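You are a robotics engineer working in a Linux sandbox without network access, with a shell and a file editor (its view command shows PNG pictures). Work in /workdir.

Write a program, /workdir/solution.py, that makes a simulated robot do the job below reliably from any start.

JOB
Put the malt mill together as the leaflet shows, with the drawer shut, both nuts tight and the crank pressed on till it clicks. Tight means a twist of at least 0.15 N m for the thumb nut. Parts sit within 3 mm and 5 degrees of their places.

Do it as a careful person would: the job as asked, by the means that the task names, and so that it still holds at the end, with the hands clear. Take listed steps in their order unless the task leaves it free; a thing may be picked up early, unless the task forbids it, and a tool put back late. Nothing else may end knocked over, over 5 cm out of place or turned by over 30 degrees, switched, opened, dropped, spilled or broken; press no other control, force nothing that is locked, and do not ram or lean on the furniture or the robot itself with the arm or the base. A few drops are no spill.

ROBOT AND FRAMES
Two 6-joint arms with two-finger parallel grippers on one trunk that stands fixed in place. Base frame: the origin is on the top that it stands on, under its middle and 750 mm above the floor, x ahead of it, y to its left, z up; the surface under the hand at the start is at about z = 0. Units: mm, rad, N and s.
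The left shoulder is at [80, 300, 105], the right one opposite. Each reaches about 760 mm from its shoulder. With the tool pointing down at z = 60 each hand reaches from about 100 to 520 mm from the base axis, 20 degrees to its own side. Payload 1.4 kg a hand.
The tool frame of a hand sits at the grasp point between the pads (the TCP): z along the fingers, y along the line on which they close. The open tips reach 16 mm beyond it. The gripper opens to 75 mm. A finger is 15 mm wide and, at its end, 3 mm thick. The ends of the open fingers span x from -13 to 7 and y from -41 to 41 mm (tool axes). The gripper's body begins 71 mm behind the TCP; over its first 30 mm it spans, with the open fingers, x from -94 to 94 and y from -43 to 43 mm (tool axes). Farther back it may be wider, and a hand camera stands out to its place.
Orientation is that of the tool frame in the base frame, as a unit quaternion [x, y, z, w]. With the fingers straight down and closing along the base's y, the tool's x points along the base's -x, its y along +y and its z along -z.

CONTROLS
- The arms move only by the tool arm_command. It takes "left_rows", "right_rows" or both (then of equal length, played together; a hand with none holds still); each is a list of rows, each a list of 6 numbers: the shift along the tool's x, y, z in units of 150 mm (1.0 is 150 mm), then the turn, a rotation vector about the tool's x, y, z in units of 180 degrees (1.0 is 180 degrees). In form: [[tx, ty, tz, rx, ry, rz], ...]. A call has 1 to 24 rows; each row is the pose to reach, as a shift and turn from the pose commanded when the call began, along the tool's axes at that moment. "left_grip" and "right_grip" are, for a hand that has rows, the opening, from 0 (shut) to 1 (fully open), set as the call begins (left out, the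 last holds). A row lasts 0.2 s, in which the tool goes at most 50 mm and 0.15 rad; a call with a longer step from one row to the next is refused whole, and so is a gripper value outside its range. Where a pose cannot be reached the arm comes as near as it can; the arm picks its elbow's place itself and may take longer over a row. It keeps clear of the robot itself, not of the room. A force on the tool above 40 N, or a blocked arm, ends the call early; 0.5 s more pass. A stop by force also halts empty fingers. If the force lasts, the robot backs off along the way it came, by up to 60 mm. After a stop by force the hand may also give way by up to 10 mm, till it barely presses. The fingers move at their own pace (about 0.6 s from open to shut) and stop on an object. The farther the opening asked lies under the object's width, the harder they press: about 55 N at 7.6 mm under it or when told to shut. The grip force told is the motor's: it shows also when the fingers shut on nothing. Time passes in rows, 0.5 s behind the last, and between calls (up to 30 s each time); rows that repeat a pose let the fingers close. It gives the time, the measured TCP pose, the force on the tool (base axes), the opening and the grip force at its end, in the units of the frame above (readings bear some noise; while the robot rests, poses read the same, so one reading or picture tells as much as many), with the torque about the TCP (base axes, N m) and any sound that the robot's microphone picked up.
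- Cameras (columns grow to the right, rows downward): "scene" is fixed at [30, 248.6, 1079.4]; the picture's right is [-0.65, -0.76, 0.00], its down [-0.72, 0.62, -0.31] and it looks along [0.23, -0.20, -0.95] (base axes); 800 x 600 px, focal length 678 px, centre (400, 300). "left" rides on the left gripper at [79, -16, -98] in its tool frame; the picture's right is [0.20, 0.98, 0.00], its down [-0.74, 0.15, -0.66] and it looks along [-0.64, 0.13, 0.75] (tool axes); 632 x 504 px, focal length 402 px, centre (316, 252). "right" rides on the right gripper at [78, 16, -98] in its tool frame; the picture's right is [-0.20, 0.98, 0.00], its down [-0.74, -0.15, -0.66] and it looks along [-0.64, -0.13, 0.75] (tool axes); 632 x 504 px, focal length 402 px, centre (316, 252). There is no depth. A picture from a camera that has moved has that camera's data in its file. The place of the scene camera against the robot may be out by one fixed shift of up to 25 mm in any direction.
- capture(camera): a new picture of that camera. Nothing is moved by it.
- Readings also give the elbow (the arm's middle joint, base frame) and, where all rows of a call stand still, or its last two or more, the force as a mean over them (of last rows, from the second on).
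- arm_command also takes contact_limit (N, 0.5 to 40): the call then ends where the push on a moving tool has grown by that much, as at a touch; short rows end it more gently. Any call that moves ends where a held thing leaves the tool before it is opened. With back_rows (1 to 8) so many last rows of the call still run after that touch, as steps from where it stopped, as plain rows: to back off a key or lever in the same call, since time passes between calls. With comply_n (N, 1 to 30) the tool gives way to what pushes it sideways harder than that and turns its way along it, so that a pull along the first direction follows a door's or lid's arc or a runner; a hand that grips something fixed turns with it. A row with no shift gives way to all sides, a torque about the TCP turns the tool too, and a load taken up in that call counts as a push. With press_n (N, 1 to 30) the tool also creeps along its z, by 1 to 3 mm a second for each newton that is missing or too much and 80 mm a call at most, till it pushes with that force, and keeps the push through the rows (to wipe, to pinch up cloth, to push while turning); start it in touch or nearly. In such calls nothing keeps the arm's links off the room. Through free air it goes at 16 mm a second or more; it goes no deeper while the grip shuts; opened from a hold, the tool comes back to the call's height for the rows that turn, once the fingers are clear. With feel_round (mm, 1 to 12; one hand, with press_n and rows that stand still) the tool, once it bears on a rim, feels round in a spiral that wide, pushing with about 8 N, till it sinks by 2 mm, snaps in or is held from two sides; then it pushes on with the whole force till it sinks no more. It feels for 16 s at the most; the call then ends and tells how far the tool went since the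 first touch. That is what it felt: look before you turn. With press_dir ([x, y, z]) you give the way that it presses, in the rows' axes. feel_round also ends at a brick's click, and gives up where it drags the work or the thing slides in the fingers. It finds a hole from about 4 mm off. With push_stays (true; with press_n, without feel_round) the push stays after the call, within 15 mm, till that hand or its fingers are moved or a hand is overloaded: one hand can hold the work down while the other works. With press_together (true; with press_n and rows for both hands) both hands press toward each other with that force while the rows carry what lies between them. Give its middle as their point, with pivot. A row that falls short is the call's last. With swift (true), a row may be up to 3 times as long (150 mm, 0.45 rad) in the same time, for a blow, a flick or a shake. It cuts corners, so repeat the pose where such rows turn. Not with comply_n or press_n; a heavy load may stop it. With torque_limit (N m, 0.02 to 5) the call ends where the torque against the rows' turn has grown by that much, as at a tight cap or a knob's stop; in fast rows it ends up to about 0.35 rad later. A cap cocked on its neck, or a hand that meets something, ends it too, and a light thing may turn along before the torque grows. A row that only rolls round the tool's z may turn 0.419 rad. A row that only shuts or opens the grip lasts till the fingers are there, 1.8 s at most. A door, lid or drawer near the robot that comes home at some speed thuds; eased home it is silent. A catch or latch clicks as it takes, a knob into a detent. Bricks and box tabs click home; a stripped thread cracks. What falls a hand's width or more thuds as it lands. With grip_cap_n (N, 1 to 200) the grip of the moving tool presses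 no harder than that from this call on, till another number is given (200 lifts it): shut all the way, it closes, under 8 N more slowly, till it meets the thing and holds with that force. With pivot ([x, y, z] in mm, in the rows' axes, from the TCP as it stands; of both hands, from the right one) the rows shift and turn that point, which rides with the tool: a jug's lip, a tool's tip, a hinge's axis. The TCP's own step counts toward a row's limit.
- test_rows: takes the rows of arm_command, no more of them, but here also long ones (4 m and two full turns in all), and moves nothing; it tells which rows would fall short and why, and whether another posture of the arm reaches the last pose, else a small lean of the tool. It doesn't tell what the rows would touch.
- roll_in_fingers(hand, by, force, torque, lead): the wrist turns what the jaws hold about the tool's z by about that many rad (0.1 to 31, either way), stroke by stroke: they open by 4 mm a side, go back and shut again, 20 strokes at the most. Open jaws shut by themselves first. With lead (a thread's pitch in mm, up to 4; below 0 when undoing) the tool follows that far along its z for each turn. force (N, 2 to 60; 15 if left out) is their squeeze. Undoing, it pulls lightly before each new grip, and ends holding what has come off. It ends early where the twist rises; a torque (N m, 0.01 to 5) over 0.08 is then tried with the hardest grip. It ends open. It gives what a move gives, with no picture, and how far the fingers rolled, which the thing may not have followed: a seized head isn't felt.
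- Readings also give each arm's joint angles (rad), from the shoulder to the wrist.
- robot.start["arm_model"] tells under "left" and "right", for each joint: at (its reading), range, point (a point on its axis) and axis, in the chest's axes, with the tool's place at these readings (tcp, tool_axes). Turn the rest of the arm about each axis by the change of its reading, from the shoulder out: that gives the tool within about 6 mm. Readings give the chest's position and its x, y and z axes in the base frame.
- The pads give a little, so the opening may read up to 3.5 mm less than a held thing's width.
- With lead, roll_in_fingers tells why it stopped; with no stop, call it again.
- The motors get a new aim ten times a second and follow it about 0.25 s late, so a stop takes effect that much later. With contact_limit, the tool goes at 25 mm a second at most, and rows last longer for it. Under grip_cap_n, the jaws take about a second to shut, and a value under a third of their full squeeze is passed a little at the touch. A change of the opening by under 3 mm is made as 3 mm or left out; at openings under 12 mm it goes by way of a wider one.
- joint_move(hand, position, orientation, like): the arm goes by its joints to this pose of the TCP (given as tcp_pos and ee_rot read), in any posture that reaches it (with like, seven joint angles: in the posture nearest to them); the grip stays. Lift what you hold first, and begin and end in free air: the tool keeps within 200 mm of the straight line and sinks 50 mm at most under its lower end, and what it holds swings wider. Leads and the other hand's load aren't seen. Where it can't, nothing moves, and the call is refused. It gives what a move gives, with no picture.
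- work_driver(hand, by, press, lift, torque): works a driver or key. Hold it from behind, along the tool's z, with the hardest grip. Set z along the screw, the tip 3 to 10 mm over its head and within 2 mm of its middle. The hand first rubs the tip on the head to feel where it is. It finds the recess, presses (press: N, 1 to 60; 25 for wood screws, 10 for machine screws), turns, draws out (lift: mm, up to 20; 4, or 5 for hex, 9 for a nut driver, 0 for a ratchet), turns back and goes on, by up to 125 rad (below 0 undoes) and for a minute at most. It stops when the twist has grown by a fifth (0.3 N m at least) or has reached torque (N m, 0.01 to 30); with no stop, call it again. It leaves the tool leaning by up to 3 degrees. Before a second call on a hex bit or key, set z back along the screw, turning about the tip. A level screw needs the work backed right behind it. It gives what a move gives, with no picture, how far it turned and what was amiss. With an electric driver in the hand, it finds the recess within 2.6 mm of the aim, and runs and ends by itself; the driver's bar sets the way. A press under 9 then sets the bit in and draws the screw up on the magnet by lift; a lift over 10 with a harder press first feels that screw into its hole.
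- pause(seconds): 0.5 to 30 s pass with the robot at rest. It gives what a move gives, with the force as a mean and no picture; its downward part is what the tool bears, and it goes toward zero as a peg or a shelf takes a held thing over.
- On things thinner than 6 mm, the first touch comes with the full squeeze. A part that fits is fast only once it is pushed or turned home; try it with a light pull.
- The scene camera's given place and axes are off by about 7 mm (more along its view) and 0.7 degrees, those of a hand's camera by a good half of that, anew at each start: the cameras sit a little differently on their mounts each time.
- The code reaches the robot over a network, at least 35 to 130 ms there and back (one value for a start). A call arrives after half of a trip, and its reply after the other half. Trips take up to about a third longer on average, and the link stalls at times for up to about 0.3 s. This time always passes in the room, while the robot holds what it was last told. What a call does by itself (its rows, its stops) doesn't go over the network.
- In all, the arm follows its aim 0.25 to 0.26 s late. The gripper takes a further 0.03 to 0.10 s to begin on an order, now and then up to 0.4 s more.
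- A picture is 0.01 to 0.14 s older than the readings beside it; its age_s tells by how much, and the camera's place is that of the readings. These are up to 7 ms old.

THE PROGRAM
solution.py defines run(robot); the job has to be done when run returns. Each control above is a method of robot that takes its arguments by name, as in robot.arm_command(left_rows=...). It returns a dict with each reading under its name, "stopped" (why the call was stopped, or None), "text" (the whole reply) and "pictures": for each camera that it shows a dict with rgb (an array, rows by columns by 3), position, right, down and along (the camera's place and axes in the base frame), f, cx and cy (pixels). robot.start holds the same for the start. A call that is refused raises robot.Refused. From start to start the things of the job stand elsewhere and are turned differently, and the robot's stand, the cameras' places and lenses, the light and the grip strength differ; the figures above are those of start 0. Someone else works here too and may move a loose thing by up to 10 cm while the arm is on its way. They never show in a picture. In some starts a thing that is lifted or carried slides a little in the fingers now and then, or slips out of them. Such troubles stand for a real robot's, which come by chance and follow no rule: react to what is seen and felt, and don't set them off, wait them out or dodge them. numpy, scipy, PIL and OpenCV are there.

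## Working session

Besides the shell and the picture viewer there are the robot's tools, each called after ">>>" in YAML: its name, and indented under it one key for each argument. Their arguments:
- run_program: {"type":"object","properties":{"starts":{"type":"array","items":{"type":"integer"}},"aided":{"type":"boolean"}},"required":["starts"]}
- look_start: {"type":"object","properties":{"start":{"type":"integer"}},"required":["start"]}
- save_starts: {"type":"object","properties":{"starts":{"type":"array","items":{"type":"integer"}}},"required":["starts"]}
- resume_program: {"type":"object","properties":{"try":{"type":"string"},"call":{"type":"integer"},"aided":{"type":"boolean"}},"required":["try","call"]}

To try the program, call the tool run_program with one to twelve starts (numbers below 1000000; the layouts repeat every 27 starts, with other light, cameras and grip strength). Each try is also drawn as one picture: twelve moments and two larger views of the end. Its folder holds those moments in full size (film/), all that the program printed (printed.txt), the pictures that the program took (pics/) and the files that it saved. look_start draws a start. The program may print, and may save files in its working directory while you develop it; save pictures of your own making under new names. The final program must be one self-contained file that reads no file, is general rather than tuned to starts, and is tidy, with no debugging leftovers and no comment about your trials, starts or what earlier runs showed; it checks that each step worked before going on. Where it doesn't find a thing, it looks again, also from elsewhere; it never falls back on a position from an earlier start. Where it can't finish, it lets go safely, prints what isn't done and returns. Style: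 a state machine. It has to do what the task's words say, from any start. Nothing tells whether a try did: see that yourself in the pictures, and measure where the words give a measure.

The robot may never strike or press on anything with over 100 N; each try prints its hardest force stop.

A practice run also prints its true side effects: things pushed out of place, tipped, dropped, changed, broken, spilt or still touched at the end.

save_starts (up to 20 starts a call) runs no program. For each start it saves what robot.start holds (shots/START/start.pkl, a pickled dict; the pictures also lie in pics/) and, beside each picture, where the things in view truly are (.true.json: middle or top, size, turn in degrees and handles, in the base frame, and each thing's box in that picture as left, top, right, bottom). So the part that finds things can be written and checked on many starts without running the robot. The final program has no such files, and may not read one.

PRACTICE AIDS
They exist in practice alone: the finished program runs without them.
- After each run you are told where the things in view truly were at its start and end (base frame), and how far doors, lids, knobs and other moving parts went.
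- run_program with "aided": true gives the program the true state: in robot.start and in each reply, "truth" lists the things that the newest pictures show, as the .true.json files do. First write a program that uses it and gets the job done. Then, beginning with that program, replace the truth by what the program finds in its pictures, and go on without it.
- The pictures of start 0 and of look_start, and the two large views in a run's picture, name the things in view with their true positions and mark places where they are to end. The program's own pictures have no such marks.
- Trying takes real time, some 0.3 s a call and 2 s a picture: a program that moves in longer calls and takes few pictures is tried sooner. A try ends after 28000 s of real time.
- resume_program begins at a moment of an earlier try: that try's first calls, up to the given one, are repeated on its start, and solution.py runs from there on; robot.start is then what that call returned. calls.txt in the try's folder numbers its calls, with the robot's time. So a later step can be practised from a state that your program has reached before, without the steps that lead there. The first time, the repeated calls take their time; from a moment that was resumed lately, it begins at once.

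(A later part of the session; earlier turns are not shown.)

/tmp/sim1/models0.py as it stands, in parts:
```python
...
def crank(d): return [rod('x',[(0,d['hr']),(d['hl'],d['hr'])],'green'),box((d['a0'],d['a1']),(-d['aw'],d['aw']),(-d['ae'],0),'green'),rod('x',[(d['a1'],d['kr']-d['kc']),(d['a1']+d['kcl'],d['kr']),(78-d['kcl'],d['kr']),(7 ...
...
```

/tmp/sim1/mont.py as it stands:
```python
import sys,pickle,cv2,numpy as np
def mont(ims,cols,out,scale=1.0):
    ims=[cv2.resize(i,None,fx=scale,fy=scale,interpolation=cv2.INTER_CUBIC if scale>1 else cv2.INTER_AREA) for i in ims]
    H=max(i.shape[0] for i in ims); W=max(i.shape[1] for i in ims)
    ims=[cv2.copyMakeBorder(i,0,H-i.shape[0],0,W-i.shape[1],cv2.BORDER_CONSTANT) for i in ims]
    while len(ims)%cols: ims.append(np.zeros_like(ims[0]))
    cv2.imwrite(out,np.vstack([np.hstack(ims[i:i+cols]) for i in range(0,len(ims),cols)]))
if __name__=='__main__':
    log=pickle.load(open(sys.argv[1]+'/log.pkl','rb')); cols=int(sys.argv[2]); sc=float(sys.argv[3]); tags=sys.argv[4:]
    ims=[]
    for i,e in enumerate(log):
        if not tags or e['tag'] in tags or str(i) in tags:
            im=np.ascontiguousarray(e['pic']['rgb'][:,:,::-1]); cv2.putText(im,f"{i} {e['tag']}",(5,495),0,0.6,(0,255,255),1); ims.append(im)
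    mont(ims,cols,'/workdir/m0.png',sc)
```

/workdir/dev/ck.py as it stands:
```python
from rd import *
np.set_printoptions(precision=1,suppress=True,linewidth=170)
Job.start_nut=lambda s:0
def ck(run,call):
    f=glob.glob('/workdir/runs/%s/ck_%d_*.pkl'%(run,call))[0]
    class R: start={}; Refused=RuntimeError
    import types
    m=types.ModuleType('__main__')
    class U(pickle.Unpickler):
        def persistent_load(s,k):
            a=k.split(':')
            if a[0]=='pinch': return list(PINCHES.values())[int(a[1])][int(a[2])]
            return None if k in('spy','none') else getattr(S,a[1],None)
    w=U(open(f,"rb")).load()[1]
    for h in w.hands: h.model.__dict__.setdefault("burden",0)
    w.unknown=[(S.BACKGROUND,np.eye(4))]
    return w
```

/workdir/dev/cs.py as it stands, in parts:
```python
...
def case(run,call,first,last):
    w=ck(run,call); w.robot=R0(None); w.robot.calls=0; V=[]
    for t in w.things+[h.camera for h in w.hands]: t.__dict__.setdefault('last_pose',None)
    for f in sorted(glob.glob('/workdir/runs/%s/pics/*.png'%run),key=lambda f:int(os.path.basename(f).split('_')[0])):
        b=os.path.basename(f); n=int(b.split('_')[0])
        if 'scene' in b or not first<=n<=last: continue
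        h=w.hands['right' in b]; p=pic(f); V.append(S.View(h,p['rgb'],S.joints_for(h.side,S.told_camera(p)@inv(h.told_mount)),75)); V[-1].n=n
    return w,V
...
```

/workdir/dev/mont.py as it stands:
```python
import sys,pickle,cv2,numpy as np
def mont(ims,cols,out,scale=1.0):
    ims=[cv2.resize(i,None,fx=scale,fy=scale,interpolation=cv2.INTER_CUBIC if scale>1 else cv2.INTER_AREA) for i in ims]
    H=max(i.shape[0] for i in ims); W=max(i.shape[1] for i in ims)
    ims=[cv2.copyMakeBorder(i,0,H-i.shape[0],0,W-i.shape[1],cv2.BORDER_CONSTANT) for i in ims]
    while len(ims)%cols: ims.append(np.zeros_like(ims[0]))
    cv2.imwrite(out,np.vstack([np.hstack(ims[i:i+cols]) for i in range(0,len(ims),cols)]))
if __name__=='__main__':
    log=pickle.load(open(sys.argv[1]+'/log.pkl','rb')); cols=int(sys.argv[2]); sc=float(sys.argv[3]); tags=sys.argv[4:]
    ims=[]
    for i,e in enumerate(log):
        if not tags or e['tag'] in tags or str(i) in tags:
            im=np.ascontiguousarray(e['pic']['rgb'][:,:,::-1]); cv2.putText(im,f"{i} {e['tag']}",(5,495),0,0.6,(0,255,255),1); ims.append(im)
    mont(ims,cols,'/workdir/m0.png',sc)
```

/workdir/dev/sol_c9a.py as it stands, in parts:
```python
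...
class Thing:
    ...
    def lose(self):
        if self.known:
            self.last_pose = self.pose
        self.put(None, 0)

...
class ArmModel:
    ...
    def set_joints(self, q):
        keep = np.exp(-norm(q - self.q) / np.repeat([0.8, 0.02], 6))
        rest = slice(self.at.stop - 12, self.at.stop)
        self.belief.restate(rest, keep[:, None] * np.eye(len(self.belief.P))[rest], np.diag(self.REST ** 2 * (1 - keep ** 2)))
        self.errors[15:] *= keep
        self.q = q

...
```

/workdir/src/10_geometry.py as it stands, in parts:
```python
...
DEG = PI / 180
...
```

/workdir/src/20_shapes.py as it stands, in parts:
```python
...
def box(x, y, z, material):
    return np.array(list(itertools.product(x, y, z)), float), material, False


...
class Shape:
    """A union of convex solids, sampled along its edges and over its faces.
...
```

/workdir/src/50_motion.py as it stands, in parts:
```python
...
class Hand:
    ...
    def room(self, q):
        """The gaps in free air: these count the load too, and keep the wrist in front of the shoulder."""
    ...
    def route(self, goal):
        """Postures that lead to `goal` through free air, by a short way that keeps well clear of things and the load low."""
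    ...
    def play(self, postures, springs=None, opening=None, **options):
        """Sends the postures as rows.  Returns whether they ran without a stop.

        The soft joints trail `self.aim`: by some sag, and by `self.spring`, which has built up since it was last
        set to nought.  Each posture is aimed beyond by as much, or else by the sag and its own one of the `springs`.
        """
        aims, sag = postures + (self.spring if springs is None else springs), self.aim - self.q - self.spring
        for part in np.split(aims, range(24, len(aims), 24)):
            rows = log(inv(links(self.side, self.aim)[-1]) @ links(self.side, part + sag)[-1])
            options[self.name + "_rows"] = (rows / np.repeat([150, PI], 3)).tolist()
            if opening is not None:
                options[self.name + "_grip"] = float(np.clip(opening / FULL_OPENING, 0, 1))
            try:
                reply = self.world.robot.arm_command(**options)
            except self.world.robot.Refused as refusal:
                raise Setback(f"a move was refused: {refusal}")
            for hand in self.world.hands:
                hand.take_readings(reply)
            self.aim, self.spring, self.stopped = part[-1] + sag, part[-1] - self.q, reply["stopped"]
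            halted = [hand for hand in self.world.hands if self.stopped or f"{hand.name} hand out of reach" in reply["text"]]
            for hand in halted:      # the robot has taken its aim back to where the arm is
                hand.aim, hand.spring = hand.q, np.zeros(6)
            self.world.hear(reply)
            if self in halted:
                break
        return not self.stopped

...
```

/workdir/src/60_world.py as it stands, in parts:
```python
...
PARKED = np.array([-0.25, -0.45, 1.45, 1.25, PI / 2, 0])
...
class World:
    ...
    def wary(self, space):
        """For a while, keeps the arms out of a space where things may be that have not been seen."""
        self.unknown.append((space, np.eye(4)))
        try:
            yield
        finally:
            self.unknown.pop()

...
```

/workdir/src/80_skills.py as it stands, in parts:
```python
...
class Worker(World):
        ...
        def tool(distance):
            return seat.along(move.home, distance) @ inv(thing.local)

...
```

```bash
cd /workdir; cp solution.py keep/sol_058.py; tar czf keep/src_058.tgz src; awk '/CK fetch a thumb nut/{f=1} f' runs/058_start130/log.txt | grep -v "^      \(left\|pull\|nut\)" | cut -c1-190 | head -130
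```

```text
== CK fetch a thumb nut call 455 t 684 real 860
   fetch nut 1 2.4 left [-0.7  2.7 13. ] lean 15 4.5
    see 459 l nut 1 q 0.69 a 64 slack 4.1 [-0.1  0.3 -0.8 -3.5  0.6  0. ] 
a thumb nut: the nut 1 has to be taken another way
== CK fetch a thumb nut call 461 t 701 real 877
   fetch nut 1 2.8 left [ 1.4  2.5 13. ] lean 19 4.5
    see 480 r nut 1 q 0.26 a 20 slack 1.6 [ 0.1  0.3  0.4  0.  -0.  -0. ] BAD
    see 482 r nut 1 q 0.33 a 19 slack 1.8 [0.3 0.3 0.7 0.1 0.  0. ] 
== CK feed a thumb nut call 485 t 732 real 919
== CK fasten a thumb nut call 500 t 750 real 955
   stroke left 119.99999999999999 23
  ! 584 stopped in row 10 (left hand): the torque grew by the amount asked; the commanded pose is now the measured one {}
  ! 588 stopped in row 9 (left hand): the torque grew by the amount asked; the commanded pose is now the measured one {}
    see 592 r frame q 0.00 a 0 slack 3.7 [0. 0. 0. 0. 0. 0.] BAD
    see 592 r nut 1 q 0.00 a 0 slack 3.6 [-0.  0.  0.  0.  0.  0.] BAD
   check 1 1 [-0.3  0.1  0.2  1.3  0.7 -4.5]
== CK fetch a thumb nut call 593 t 966 real 1280
a thumb nut: no way is found to take the nut 2 to its place
== CK fetch a thumb nut call 598 t 983 real 1300
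   fetch nut 2 13.2 right [10.8 -0.  -6.7] lean 32 stopover
  ! 610 stopped in row 6 (right hand): the held thing left the tool; the commanded pose is now the measured one {}
a thumb nut: the nut 2 slipped out of the fingers
    see 630 l drawer q 0.29 a 74 slack 4.4 [ 0.2 -0.3  0.6 -0.2  0.1 -0.2] BAD
    see 630 r roller board q 0.39 a 126 slack 1.7 [-0.1 -0.1 -0.4  0.1  0.1  0. ] 
   find nut 2 [0.46, 0.46, 0.46] [241. -39.  10.] [ 1. -0. -0.] 266
== CK fetch a thumb nut call 631 t 1058 real 1376
   fetch nut 2 12.4 right [ 8.7 -0.  -4.3] lean 37 stopover
    see 636 r nut 2 q 0.40 a 101 slack 3.6 [-0.9  0.2 -0.3 -0.5  1.1 -0. ] 
    see 638 r nut 2 q 0.32 a 100 slack 2.1 [ 0.4 -1.4  0.2  0.4 -0.2  0. ] 
    see 643 r nut 2 q 0.35 a 78 slack 2.5 [-0.  -0.4  0.2  1.   0.4  0. ] 
   regrasp inf stopover 11.4 passing inf [ 258.3 -461.7   12.4] [ 0.9  0.  -0.4]
    see 657 r nut 2 q 0.43 a 93 slack 3.9 [-2.5  1.4 -2.2 -0.5 -0.4  0. ] 
== CK fetch a thumb nut call 658 t 1117 real 1453
   fetch nut 2 6.7 right [10.9 -0.   3.8] lean 8 stopover
   regrasp inf stopover 6.1 passing inf [ 200.9 -458.4    9.9] [0.8 0.  0.6]
== CK fetch a thumb nut call 684 t 1181 real 1531
   fetch nut 2 1.6 right [ 6.7 -0.  11.1] lean 14 4.5
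  ! 696 stopped in row 6 (right hand): the held thing left the tool; the commanded pose is now the measured one {}
a thumb nut: the nut 2 slipped out of the fingers
   find nut 2 [0.45, 0.45, 0.44] [ 195. -472.   11.] [ 1. -0.  0.] 137
== CK fetch a thumb nut call 706 t 1218 real 1563
   fetch nut 2 6.6 right [10.6 -0.   5.2] lean 13 stopover
    see 710 r nut 2 q 0.36 a 73 slack 3.8 [ 0.6 -0.   0.2  2.9 -0.5 -0. ] 
    see 713 r nut 2 q 0.38 a 81 slack 8.0 [ 1.3 -0.1 -1.6 -1.1  1.3 -0.1] 
    see 719 r nut 2 q 0.29 a 65 slack 3.1 [ 0.9 -0.8  2.  -0.4  0.6  0. ] BAD
    see 720 r nut 2 q 0.29 a 65 slack 3.1 [ 0.9 -0.8  2.  -0.4  0.6  0. ] BAD
   regrasp inf stopover 6.1 passing inf [ 200.9 -458.4    9.9] [0.8 0.  0.6]
    see 723 r nut 2 q 0.26 a 64 slack 3.1 [ 0.8 -0.9  2.1 -0.6  0.9  0. ] BAD
    see 731 r nut 2 q 0.39 a 74 slack 3.8 [ 0.3 -0.4  1.5 -0.2 -0.3  0. ] 
== CK fetch a thumb nut call 732 t 1278 real 1650
   fetch nut 2 1.6 right [ 6.7 -0.  11.1] lean 15 4.5
    see 751 l nut 2 q 0.34 a 36 slack 2.1 [-1.6  1.7  0.  -0.2  0.1 -0. ] 
    see 753 l nut 2 q 0.36 a 36 slack 1.8 [-0.4  0.4 -0.1 -0.   0.1  0. ] 
== CK feed a thumb nut call 756 t 1315 real 1703
== CK fasten a thumb nut call 772 t 1333 real 1737
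   stroke left 135.0 30
    see 815 l frame q 0.40 a 45 slack 2.0 [-0.5 -0.6  0.2  0.  -0.  -0. ] 
  ! 846 stopped in row 13 (left hand): the torque grew by the amount asked; the commanded pose is now the measured one {}
  ! 851 stopped in row 5 (left hand): the torque grew by the amount asked; the commanded pose is now the measured one {}
    see 855 r frame q 0.00 a 0 slack 3.8 [0. 0. 0. 0. 0. 0.] BAD
    see 855 r nut 2 q 0.00 a 0 slack 3.5 [0. 0. 0. 0. 0. 0.] BAD
   check 1 1 [ 0.1 -0.   0.1  0.1 -0.9 -5.4]
== CK fetch the crank call 856 t 1541 real 2057
   fetch crank 3.1 right [ 16.3   9.7 -21.4] lean 15 3.0
  ! 866 stopped in row 6 (right hand): the held thing left the tool; the commanded pose is now the measured one {}
the crank: the crank slipped out of the fingers
    see 893 l drawer q 0.34 a 6 slack 8.2 [-0.  -7.9 -0.   0.  -0.  -0. ] BAD
    see 893 l hopper board q 0.36 a 210 slack 1.6 [-0.4  0.4 -0.6 -0.  -0.2  0. ] 
    see 893 l drawer q 0.00 a 0 slack 8.2 [0. 0. 0. 0. 0. 0.] BAD
    see 893 l drawer q 0.00 a 0 slack 8.2 [0. 0. 0. 0. 0. 0.] BAD
    see 893 l hopper board q 0.47 a 233 slack 2.3 [-2.3  0.3 -1.3 -0.   0.1  0. ] 
    see 893 l drawer q 0.60 a 14 slack 8.2 [-0.  18.9 -0.  -0.1 -0.  -0.1] 
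    see 893 l hopper board q 0.15 a 123 slack 3.0 [ 0.3  0.  -0.8 -0.1 -0.1  0. ] BAD
   find crank [0.13, 0.13, 0.13] [375. -84.  23.] [-0. -1. -0.] 17
the crank: the crank is not found
    see 930 l hopper board q 0.39 a 180 slack 2.4 [-1.1 -1.7 -1.8 -0.4  0.1  0.1] 
    see 930 l hopper board q 0.39 a 200 slack 2.5 [ 0.9  0.4 -0.7  0.1 -0.3 -0.1] 
    see 930 l hopper board q 0.40 a 201 slack 1.8 [-0.1 -0.2 -0.1 -0.  -0.  -0. ] 
    see 930 l hopper board q 0.40 a 201 slack 1.7 [-0.7 -0.6 -0.4 -0.1 -0.1  0.1] 
    see 930 l hopper board q 0.36 a 234 slack 2.4 [ 0.4  1.1  0.4  0.1  0.  -0.2] 
    see 930 l drawer q 0.24 a 61 slack 7.3 [ 0.2  0.9 -0.  -0.6  0.1  0.2] BAD
    see 930 r roller board q 0.48 a 100 slack 2.9 [-2.2 -1.2 -0.4 -0.3  0.1  0.3] 
   find crank [0.56, 0.55, 0.55] [ 419. -254.   19.] [0. 1. 0.] 822
== CK fetch the crank call 931 t 1653 real 2163
   fetch crank 3.0 right [ 16.3   9.7 -21.4] lean 15 3.0
  ! 941 stopped in row 6 (right hand): the held thing left the tool; the commanded pose is now the measured one {}
the crank: the crank slipped out of the fingers
    see 965 l drawer q 0.54 a 16 slack 10.1 [-0.  -2.5  0.4 -0.5 -0.   0.1] 
    see 965 l drawer q 0.18 a 4 slack 1.6 [ 0.1  0.2 -0.1  0.  -0.  -0. ] BAD
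   find crank [0.28, 0.28, 0.22] [435. 286.  38.] [1.  0.  0.2] 77
== CK fetch the crank call 966 t 1700 real 2206
    see 969 l crank q 0.09 a 112 slack 4.8 [-1.  -0.5 -1.   0.9 -0.6  0.1] BAD
    see 974 r crank q 0.06 a 67 slack 5.1 [ 0.6  0.1  1.2  0.1  0.1 -0.1] BAD
    see 978 l crank q 0.04 a 96 slack 4.8 [ 0.1 -0.8  0.2  0.1  0.2 -0.1] BAD
    see 981 r crank q 0.05 a 51 slack 5.1 [-1.2  0.5 -3.3 -0.   0.1 -0.1] BAD
the crank: no way is found to take the crank to its place
the crank: the right arm finds no free way
the crank: the right arm finds no free way
the crank: the right arm finds no free way
the crank: the right arm finds no free way
the crank: the right arm finds no free way
the crank: the right arm finds no free way
the crank: the right arm finds no free way
the crank: the right arm finds no free way
Not done: the crank, the hopper, the lid.
```

View /workdir/runs/058_start130/film.png

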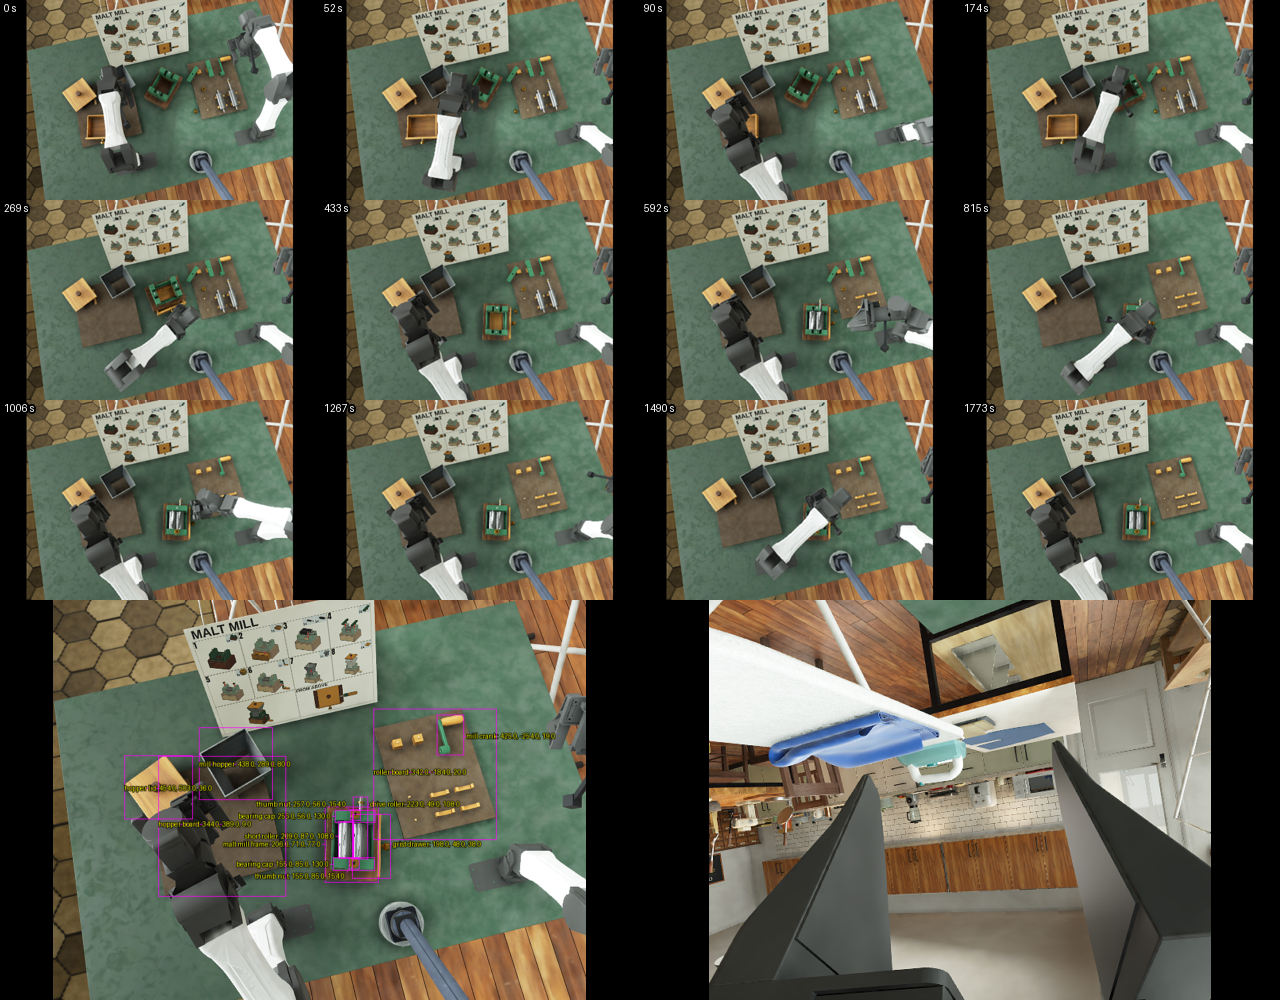

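```bash
cd /workdir; sed -n '/^866 /,/^895 /p' runs/058_start130/calls.txt | tr '\n' ';' | sed 's/arm_command/A/g; s/capture/C/g'; echo; sed -n '/^941 /,$p' runs/058_start130/calls.txt | tr '\n' ';' | sed 's/arm_command/A/g; s/capture/C/g'; echo; ls runs/058_start130/pics | grep -v json | tail -50 | tr '\n' ' '; cd dev; export OMP_NUM_THREADS=1 OPENBLAS_NUM_THREADS=1; cat > t_130.py <<'E'
from cs import *
w,V=case('058_start130',966,0,2000)
for v in V[-5:]: print(v.n,v.hand.name,(v.q/DEG).round(),v.hand.model.tool(v.q)[:3,3].round())
for h in w.hands: print(h.name,h.q/DEG)
h=w.hands[1]; v=[v for v in V if v.hand is h][-1]; h.q=v.q; h.model.set_joints(h.q); h.opening=75
o=w.hands[0]; o.q=PARKED; o.model.set_joints(o.q); w.crank.lose()
print('room',h.room(np.array([h.q,PARKED])))
with w.wary(S.Shape([S.box((100, 650), (-650, 650), (0, 67), S.PAPER)], step=100)):
    print('room',h.room(np.array([h.q,PARKED])))
    try: print(np.round(np.array(h.route(PARKED))/DEG))
    except Exception as e: print(e)
E
python3 t_130.py
```

```text
866 1556.7 s A;867 1558.3 s A;868 1560.2 s A;869 1562.7 s A;870 1564.1 s A;871 1566.2 s A;872 1569.0 s A;873 1570.5 s A;874 1570.6 s C;875 1572.4 s A;876 1572.4 s C;877 1574.4 s A;878 1574.4 s C;879 1576.6 s A;880 1576.7 s C;881 1578.8 s A;882 1580.4 s A;883 1580.4 s C;884 1581.2 s A;885 1581.2 s C;886 1582.0 s A;887 1582.1 s C;888 1585.7 s A;889 1588.9 s A;890 1590.7 s A;891 1590.7 s C;892 1594.8 s A;893 1596.1 s A;894 1602.7 s A;895 1605.8 s A;
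941 1667.2 s A;942 1668.6 s A;943 1671.4 s A;944 1673.0 s A;945 1675.5 s A;946 1678.7 s A;947 1680.4 s A;948 1680.5 s C;949 1681.2 s A;950 1681.3 s C;951 1682.1 s A;952 1682.1 s C;953 1682.9 s A;954 1683.0 s C;955 1683.7 s A;956 1683.8 s C;957 1684.6 s A;958 1684.6 s C;959 1685.4 s A;960 1685.4 s C;961 1687.0 s A;962 1687.0 s C;963 1690.0 s A;964 1692.9 s A;965 1694.2 s A;966 1699.8 s pause;967 1708.2 s A;968 1709.0 s A;969 1709.0 s C;970 1714.8 s A;971 1715.5 s A;972 1721.4 s A;973 1723.6 s A;974 1723.6 s C;975 1729.5 s A;976 1731.6 s A;977 1737.5 s A;978 1737.7 s C;979 1743.2 s A;980 1749.0 s A;981 1749.1 s C;982 1772.8 s A;
762_right.png 767_right.png 770_right.png 776_right.png 777_right.png 781_right.png 789_right.png 794_right.png 796_right.png 802_right.png 807_right.png 809_left.png 811_left.png 812_right.png 829_left.png 836_left.png 838_left.png 857_left.png 875_left.png 893_left.png 910_left.png 915_left.png 916_right.png 922_right.png 924_right.png 936_left.png 938_left.png 940_left.png 942_left.png 945_left.png 947_left.png 949_left.png 953_left.png 959_left.png 961_left.png 965_left.png 967_left.png 969_left.png 971_left.png 973_left.png 978_right.png 980_right.png 982_right.png 984_right.png 986_right.png 988_right.png 990_right.png 992_right.png 997_right.png 999_right.png 1025 left [ 32. -46. 129.  69.  63.  97.] [136. 118. 201.]
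1032 left [-18.   9.  87.  75.  66. 109.] [430. 311. 194.]
1037 right [  72.   52.   33.   59.  127. -105.] [372. 208. 198.]
1041 left [ 17.   5.  87.  77. 104. -78.] [387. 284. 199.]
1045 right [63. 36. 50. 52. 92. 79.] [284. 220. 188.]
left [-15.7 -26.5  84.3  71.5  88.9  -0.6]
right [-13.9 -25.6  82.8  71.9  90.2   0.3]
room [[40. 40. 40.]
 [40. 40. 40.]]
room [[40.  36.7 40. ]
 [40.  40.  40. ]]
[[-14. -26.  83.  72.  90.   0.]]
```

```bash
cd /workdir; for r in runs/058_*; do echo $r $(grep "  press " $r/log.txt | tail -1 | cut -c1-90) "|" $(awk '/CK feed the crank/{f=1} /CK fetch the hopper/{f=0} f' $r/log.txt | grep "check\|^the" | cut -c1-70 | tr '\n' ';'); grep -c "travel off" $r/log.txt; grep "^   check" $r/log.txt | awk '{printf "%s/%s ",$2,$3}'; echo; awk '/CK feed the drawer/{f=1} /CK fasten the drawer/{f=0} f' $r/log.txt | grep "left\|does not" | head -1| cut -c1-130; done; awk '/CK fetch a bearing cap/{f=1} /CK fetch a thumb/{f=0} f' runs/058_start131/log.txt | cut -c1-170 | head -60
```

```text
runs/058_start114 press 16.5 6.5 [-6.8 7.1 0.1] [14. -9. 1.] | check 1 1 [-0.9 0.2 -0.6 0.3 -0.2 0.1];
0
1/1 1/1 1/2 1/2 1/2 1/2 1/1 1/1 1/1 1/2 1/2 5/5 1/1 
      left 46.1 [-1.9 -0.  -0.8 -5.1  1.4  0.7] F [-9. -6. 15.]
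runs/058_start116 press 10.8 5.4 [-5.5 5.7 -0.6] [ 5. -10. -3.] | check 1 1 [ 0.8 -0.5 0.2 0.4 -0.2 -0. ];
1
3/3 2/1 1/2 1/2 1/2 1/2 1/1 1/1 1/1 1/2 2/3 5/4 1/1 
      left 23.2 [-1.5  0.   1.1 -0.7  0.1  0.5] F [-2. -2.  4.]
runs/058_start120 press 14.9 6.3 [-8.5 4.8 -0.6] [ 10. -11. -4.] | check 1 1 [-1.3 0.3 -0.5 0.9 -0.1 -0.1];
3
5/5 5/5 1/1 1/1 1/2 5/6 1/2 1/1 1/1 1/1 1/2 1/2 1/1 
      left 22.6 [-0.5  0.   0.9 -0.7 -0.2  0.4] F [-1. -2.  2.]
runs/058_start130 |
0
3/3 5/5 1/1 1/2 1/2 1/1 1/2 1/1 1/1 
      left 18.5 [-0.2 -0.   0.3 -0.2  0.2  0.4] F [-0. -2.  3.]
runs/058_start131 press 13.5 7.5 [-10.2 3. -0.5] [13. -6. -4.] | check 1 1 [-0.7 0.4 -0.6 -0.8 0.2 0.2];
0
2/2 5/5 1/1 1/2 1/2 1/2 1/2 1/1 1/1 1/1 1/2 1/2 5/3 
      left 23.9 [-0.6  0.   0.8 -0.8  0.2  0.2] F [-1. -4.  4.]
== CK fetch a bearing cap call 395 t 684 real 863
   fetch cap 2 1.9 right [ 0.  15.4 18.6] lean 15 3.0
    see 406 r cap 2 q 0.71 a 103 slack 3.2 [ 1.2 -1.1 -1.2 -1.2 -3.1  0.6] 
    see 416 l frame q 0.60 a 137 slack 2.7 [ 0.1  0.9 -2.5  0.5  0.1  0. ] 
== CK feed a bearing cap call 421 t 726 real 912
      left -0.9 off [ 0.7 -0.2 -0. ] 0.1 lag [-0.8 -0.4  0.1] F [ 1.  4. -0.]
   check 1 2 [-0.6  0.3 -0.1 -0.2 -0.3  0.1]
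== CK fetch a bearing cap call 434 t 739 real 926
   fetch cap 1 1.9 right [ 0. 17. 18.] lean 24 0.0
    see 441 r cap 1 q 0.04 a 153 slack 4.4 [-4.3 -0.6  2.   1.6 -0.   1.8] BAD
    see 445 r cap 1 q 0.23 a 184 slack 4.8 [ 0.5  3.7 -1.2 -0.8 -0.4  0.5] BAD
    see 448 l cap 1 q 0.08 a 199 slack 4.8 [ 0.2 -1.6  0.1  0.9  0.2 -0. ] BAD
    see 451 r cap 1 q 0.53 a 105 slack 25.0 [-13.6  -1.6  20.9  44.7  -5.1   2.5] 
a bearing cap: the cap 1 is not where it was
== CK fetch a bearing cap call 452 t 783 real 964
   fetch cap 1 2.3 right [ 0.  22.3 13.9] lean 8 0.0
    see 457 r cap 1 q 0.36 a 116 slack 10.5 [ 0.7  1.3  8.8  6.2  0.2 -1.3] 
a bearing cap: the cap 1 has to be taken another way
== CK fetch a bearing cap call 459 t 792 real 972
   fetch cap 1 2.9 right [ 0. 24. 11.] lean 17 6.0
    see 463 r cap 1 q 0.10 a 119 slack 2.2 [ 0.9  0.2  0.5 -0.1  0.1 -0. ] BAD
a bearing cap: the cap 1 is not where it was
    see 483 l drawer q 0.68 a 11 slack 4.3 [-0.3 -0.1  0.3  0.1 -0.  -0.1] BAD
    see 483 l drawer q 0.60 a 11 slack 4.3 [-0.2 -0.6  0.1  0.  -0.1 -0. ] BAD
   find cap 1 [0.61, 0.61, 0.6] [357. -11.  11.] [ 1. -0.  0.] 803
== CK fetch a bearing cap call 484 t 847 real 1017
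   fetch cap 1 7.6 left [  9.9 -32.7   6. ] lean 8 stopover
   regrasp inf stopover 53.6 passing 5.4 [197.  455.2  19. ] [ 1.  0. -0.]
    see 505 r cap 1 q 0.68 a 120 slack 8.2 [-2.7 -2.2 -1.1 -1.6 -0.6  5.1] 
    see 523 l frame q 0.49 a 182 slack 3.5 [-0.8  0.8 -2.6  0.   0.2 -0.1] 
    see 523 l cap 1 q 0.62 a 147 slack 1.6 [-0.   3.3 -0.1  0.4 -0.1 -0. ] 
== CK feed a bearing cap call 531 t 935 real 1131
      left -0.8 off [-0.4  0.5  0. ] 0.2 lag [-0.2 -0.6  0.7] F [1. 2. 0.]
    see 541 r frame q 0.40 a 139 slack 1.9 [ 0.9 -0.5  0.1  0.  -0.2 -0. ] 
   check 1 2 [-0.7  0.2 -0.  -0.1  0.5 -0.1]
```

```bash
cd /workdir; awk '/CK fetch a bearing cap/{f=1} /CK fetch a thumb/{f=0} f' runs/058_start120/log.txt | cut -c1-170 | head -50; grep -h "travel off" runs/058_*/log.txt | cut -c1-120 | head -20
```

```text
== CK fetch a bearing cap call 369 t 579 real 718
   fetch cap 1 5.6 right [ 0. 12. 14.] lean 4 0.0
    see 376 r cap 1 q 0.75 a 176 slack 4.4 [-1.3 -0.5 -0.   1.4  2.8 -0.6] 
   regrasp inf stopover 5.1 passing inf [140.   40.   19.9] [0. 0. 1.]
      left 2.2 off [0.3 0.5 0. ] 0.2 lag [-0.4 -0.5 -4.7] F [ 0.  4. 14.]
    see 398 r cap 1 q 0.78 a 137 slack 3.0 [ 1.7 -0.4  0.5 -0.   2.6  0. ] 
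== CK fetch a bearing cap call 399 t 665 real 832
   fetch cap 1 2.4 right [  0.  -26.6  18.6] lean 15 3.0
    see 405 r cap 1 q 0.65 a 139 slack 1.6 [ 0.4  0.1  0.3 -0.1 -1.6  0.2] 
    see 418 l frame q 0.51 a 247 slack 2.7 [-1.5  0.6 -2.7  0.1  0.5  0.2] 
== CK feed a bearing cap call 424 t 694 real 865
      left 0.1 off [-0.   0.2  0. ] 0.1 lag [-0.9 -0.  -0.9] F [ 1.  2. -1.]
    see 437 r cap 1 q 0.72 a 103 slack 3.0 [-0.8 -1.9 -2.  -0.3  3.9 -0.4] 
    see 438 l cap 1 q 0.55 a 116 slack 8.8 [ 1.8  1.2  2.1 -0.7 -4.7  2. ] 
    see 443 r cap 1 q 0.78 a 157 slack 9.4 [-2.5  1.7 -2.3  2.1  7.3 -2. ] 
    see 447 l cap 1 q 0.60 a 98 slack 9.3 [ 1.1  1.1  1.6 -1.1 -6.2  0.2] 
    see 451 r frame q 0.49 a 227 slack 4.9 [-1.8  1.6  1.   0.1 -0.   0.2] 
   check 5 6 [ 0.4 -0.2 -0.4 -0.3 -0.7 -0.1]
== CK fetch a bearing cap call 455 t 753 real 918
   fetch cap 2 10.5 right [  0. -30.  -7.] lean 1 stopover
    see 459 r cap 2 q 0.48 a 207 slack 4.4 [ 1.3  0.2 -0.  -0.2  2.2  0.2] 
    see 461 r cap 2 q 0.45 a 233 slack 8.9 [ 0.3 -1.8  3.7  1.5  1.9 -0.2] 
    see 468 r cap 2 q 0.28 a 209 slack 3.3 [-0.3  0.5 -1.6 -0.5  0.3 -0.1] 
   regrasp inf stopover 54.4 passing 9.2 [ 320.  -290.    20.1] [-0.  0. -1.]
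    travel off 471 right 11 mm 2.9 [ 1.2  0.1 -0.4  3.1  1.4  0.4] [ 48.6 -56.8 135.   14.   70.5 -86.1]
   regrasp inf stopover 5.0 passing inf [140.   40.   19.9] [0. 0. 1.]
      left 2.2 off [ 0.7 -0.   0. ] 0.5 lag [-1.3  1.2 -2.6] F [ 0. -2. 10.]
    see 501 l cap 2 q 0.87 a 139 slack 2.9 [-1.8  0.8  0.3  0.3  4.9  0.1] 
== CK fetch a bearing cap call 502 t 870 real 1077
   fetch cap 2 2.6 right [  0.  -26.6  18.6] lean 15 3.0
    see 508 r cap 2 q 0.62 a 133 slack 3.0 [ 1.9 -2.4 -1.5 -0.7  1.6 -0. ] 
a bearing cap: the cap 2 has to be taken another way
== CK fetch a bearing cap call 510 t 886 real 1090
   fetch cap 2 5.6 right [  0. -12.  14.] lean 6 0.0
    see 515 r cap 2 q 0.72 a 190 slack 8.9 [ 0.9  1.3  2.6  0.7 -7.2 -0.2] 
   regrasp inf stopover 5.1 passing inf [ 140.  -130.    19.9] [0. 0. 1.]
      left 1.7 off [ 0.1 -0.8  0. ] 0.2 lag [ 0.1  0.5 -3.5] F [-3. -1. 19.]
    see 537 r cap 2 q 0.76 a 134 slack 2.9 [ 0.1 -1.6  0.4 -0.3  3.7  0.1] 
== CK fetch a bearing cap call 538 t 942 real 1161
   fetch cap 2 1.6 right [  0.  -15.4  18.6] lean 15 0.0
    see 543 r cap 2 q 0.70 a 166 slack 2.3 [ 0.4  1.7  0.6  0.3 -1.7 -0.2] 
    see 551 r cap 2 q 0.53 a 101 slack 3.1 [ 0.9 -0.2  0.5 -0.2 -3.3 -0.5] 
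    see 561 l frame q 0.36 a 243 slack 1.6 [-0.3  1.2  0.   0.3 -0.1 -0.1] 
    see 562 r frame q 0.33 a 113 slack 1.5 [-0.6 -0.4  0.3 -0.1  0.   0.1] 
== CK feed a bearing cap call 564 t 979 real 1204
      left -0.2 off [-0.4  0.2  0. ] 0.3 lag [0.8 0.1 1.1] F [ 2.  2. -1.]
    see 574 r frame q 0.32 a 117 slack 1.8 [ 1.4  0.1  0.2  0.  -0.1 -0.1] 
    see 574 r cap 2 q 0.39 a 140 slack 3.0 [-0.5  0.3 -0.3  0.1 -0.1  0. ] 
    see 575 l frame q 0.34 a 216 slack 1.5 [-0.   0.6 -0.4  0.1 -0.  -0.1] 
   check 1 2 [-0.5 -0.3  0.4 -0.2  0.3  0.1]
    travel off 278 right 13 mm 2.9 [ 0.1 -0.1  0.5  2.4 -0.7  0.8] [ 25.1 -11.4  96.1  71.3  89.8 -69.3]
    travel off 294 right 12 mm 3.0 [ 0.4  0.1 -0.1  2.9 -0.1 -0.2] [ 30.3 -12.3  97.1  72.1  89.4  62.5]
    travel off 342 right 11 mm 2.9 [ 0.   0.2  0.1  2.3 -1.3  0.5] [ 32.  -10.9 103.6  72.3  94.1 -48.8]
    travel off 471 right 11 mm 2.9 [ 1.2  0.1 -0.4  3.1  1.4  0.4] [ 48.6 -56.8 135.   14.   70.5 -86.1]
```

```bash
cd /workdir; wc -l src/*; cat build.sh; cat dev/ed.py
```

```text
   185 src/10_geometry.py
   262 src/20_shapes.py
   169 src/30_belief.py
   293 src/40_vision.py
   346 src/50_motion.py
   425 src/60_world.py
   271 src/70_grasps.py
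    75 src/75_floor.py
   439 src/80_skills.py
   293 src/90_job.py
     1 src/dev_0.py
    16 src/dev_a.py
    23 src/dev_b.py
    17 src/dev_c.py
    13 src/dev_d.py
     7 src/dev_e.py
    16 src/dev_h.py
   106 src/dev_hooks.py
     7 src/dev_survey.py
  2964 total
#!/bin/bash
# build.sh [dev files..]: joins src/NN_*.py (+ dev files) into solution.py
cd /workdir; cat src/[0-9]*.py > solution.py
if [ $# -gt 0 ]; then cat src/dev_hooks.py >> solution.py; for f in "$@"; do cat src/dev_$f.py >> solution.py; done; fi
python3 -m py_compile solution.py
import os
def _p(f): return '/workdir/src/'+os.path.basename(f)
def sub(f,a,b):
    f=_p(f); s=open(f).read(); assert s.count(a)==1,(f,a[:60],s.count(a)); open(f,'w').write(s.replace(a,b))
def cut(f,a,b,new):
    f=_p(f); s=open(f).read(); assert s.count(a)==1,(f,a[:60],s.count(a)); i=s.index(a); j=len(s) if b is None else s.index(b,i+1); open(f,'w').write(s[:i]+new+s[j:])
def add(f,new):
    open(_p(f),'a').write(new)
M='50_motion.py'; W='60_world.py'; G='70_grasps.py'; K='80_skills.py'; J='90_job.py'; V='40_vision.py'; B='30_belief.py'; S='20_shapes.py'; H='dev_hooks.py'
```

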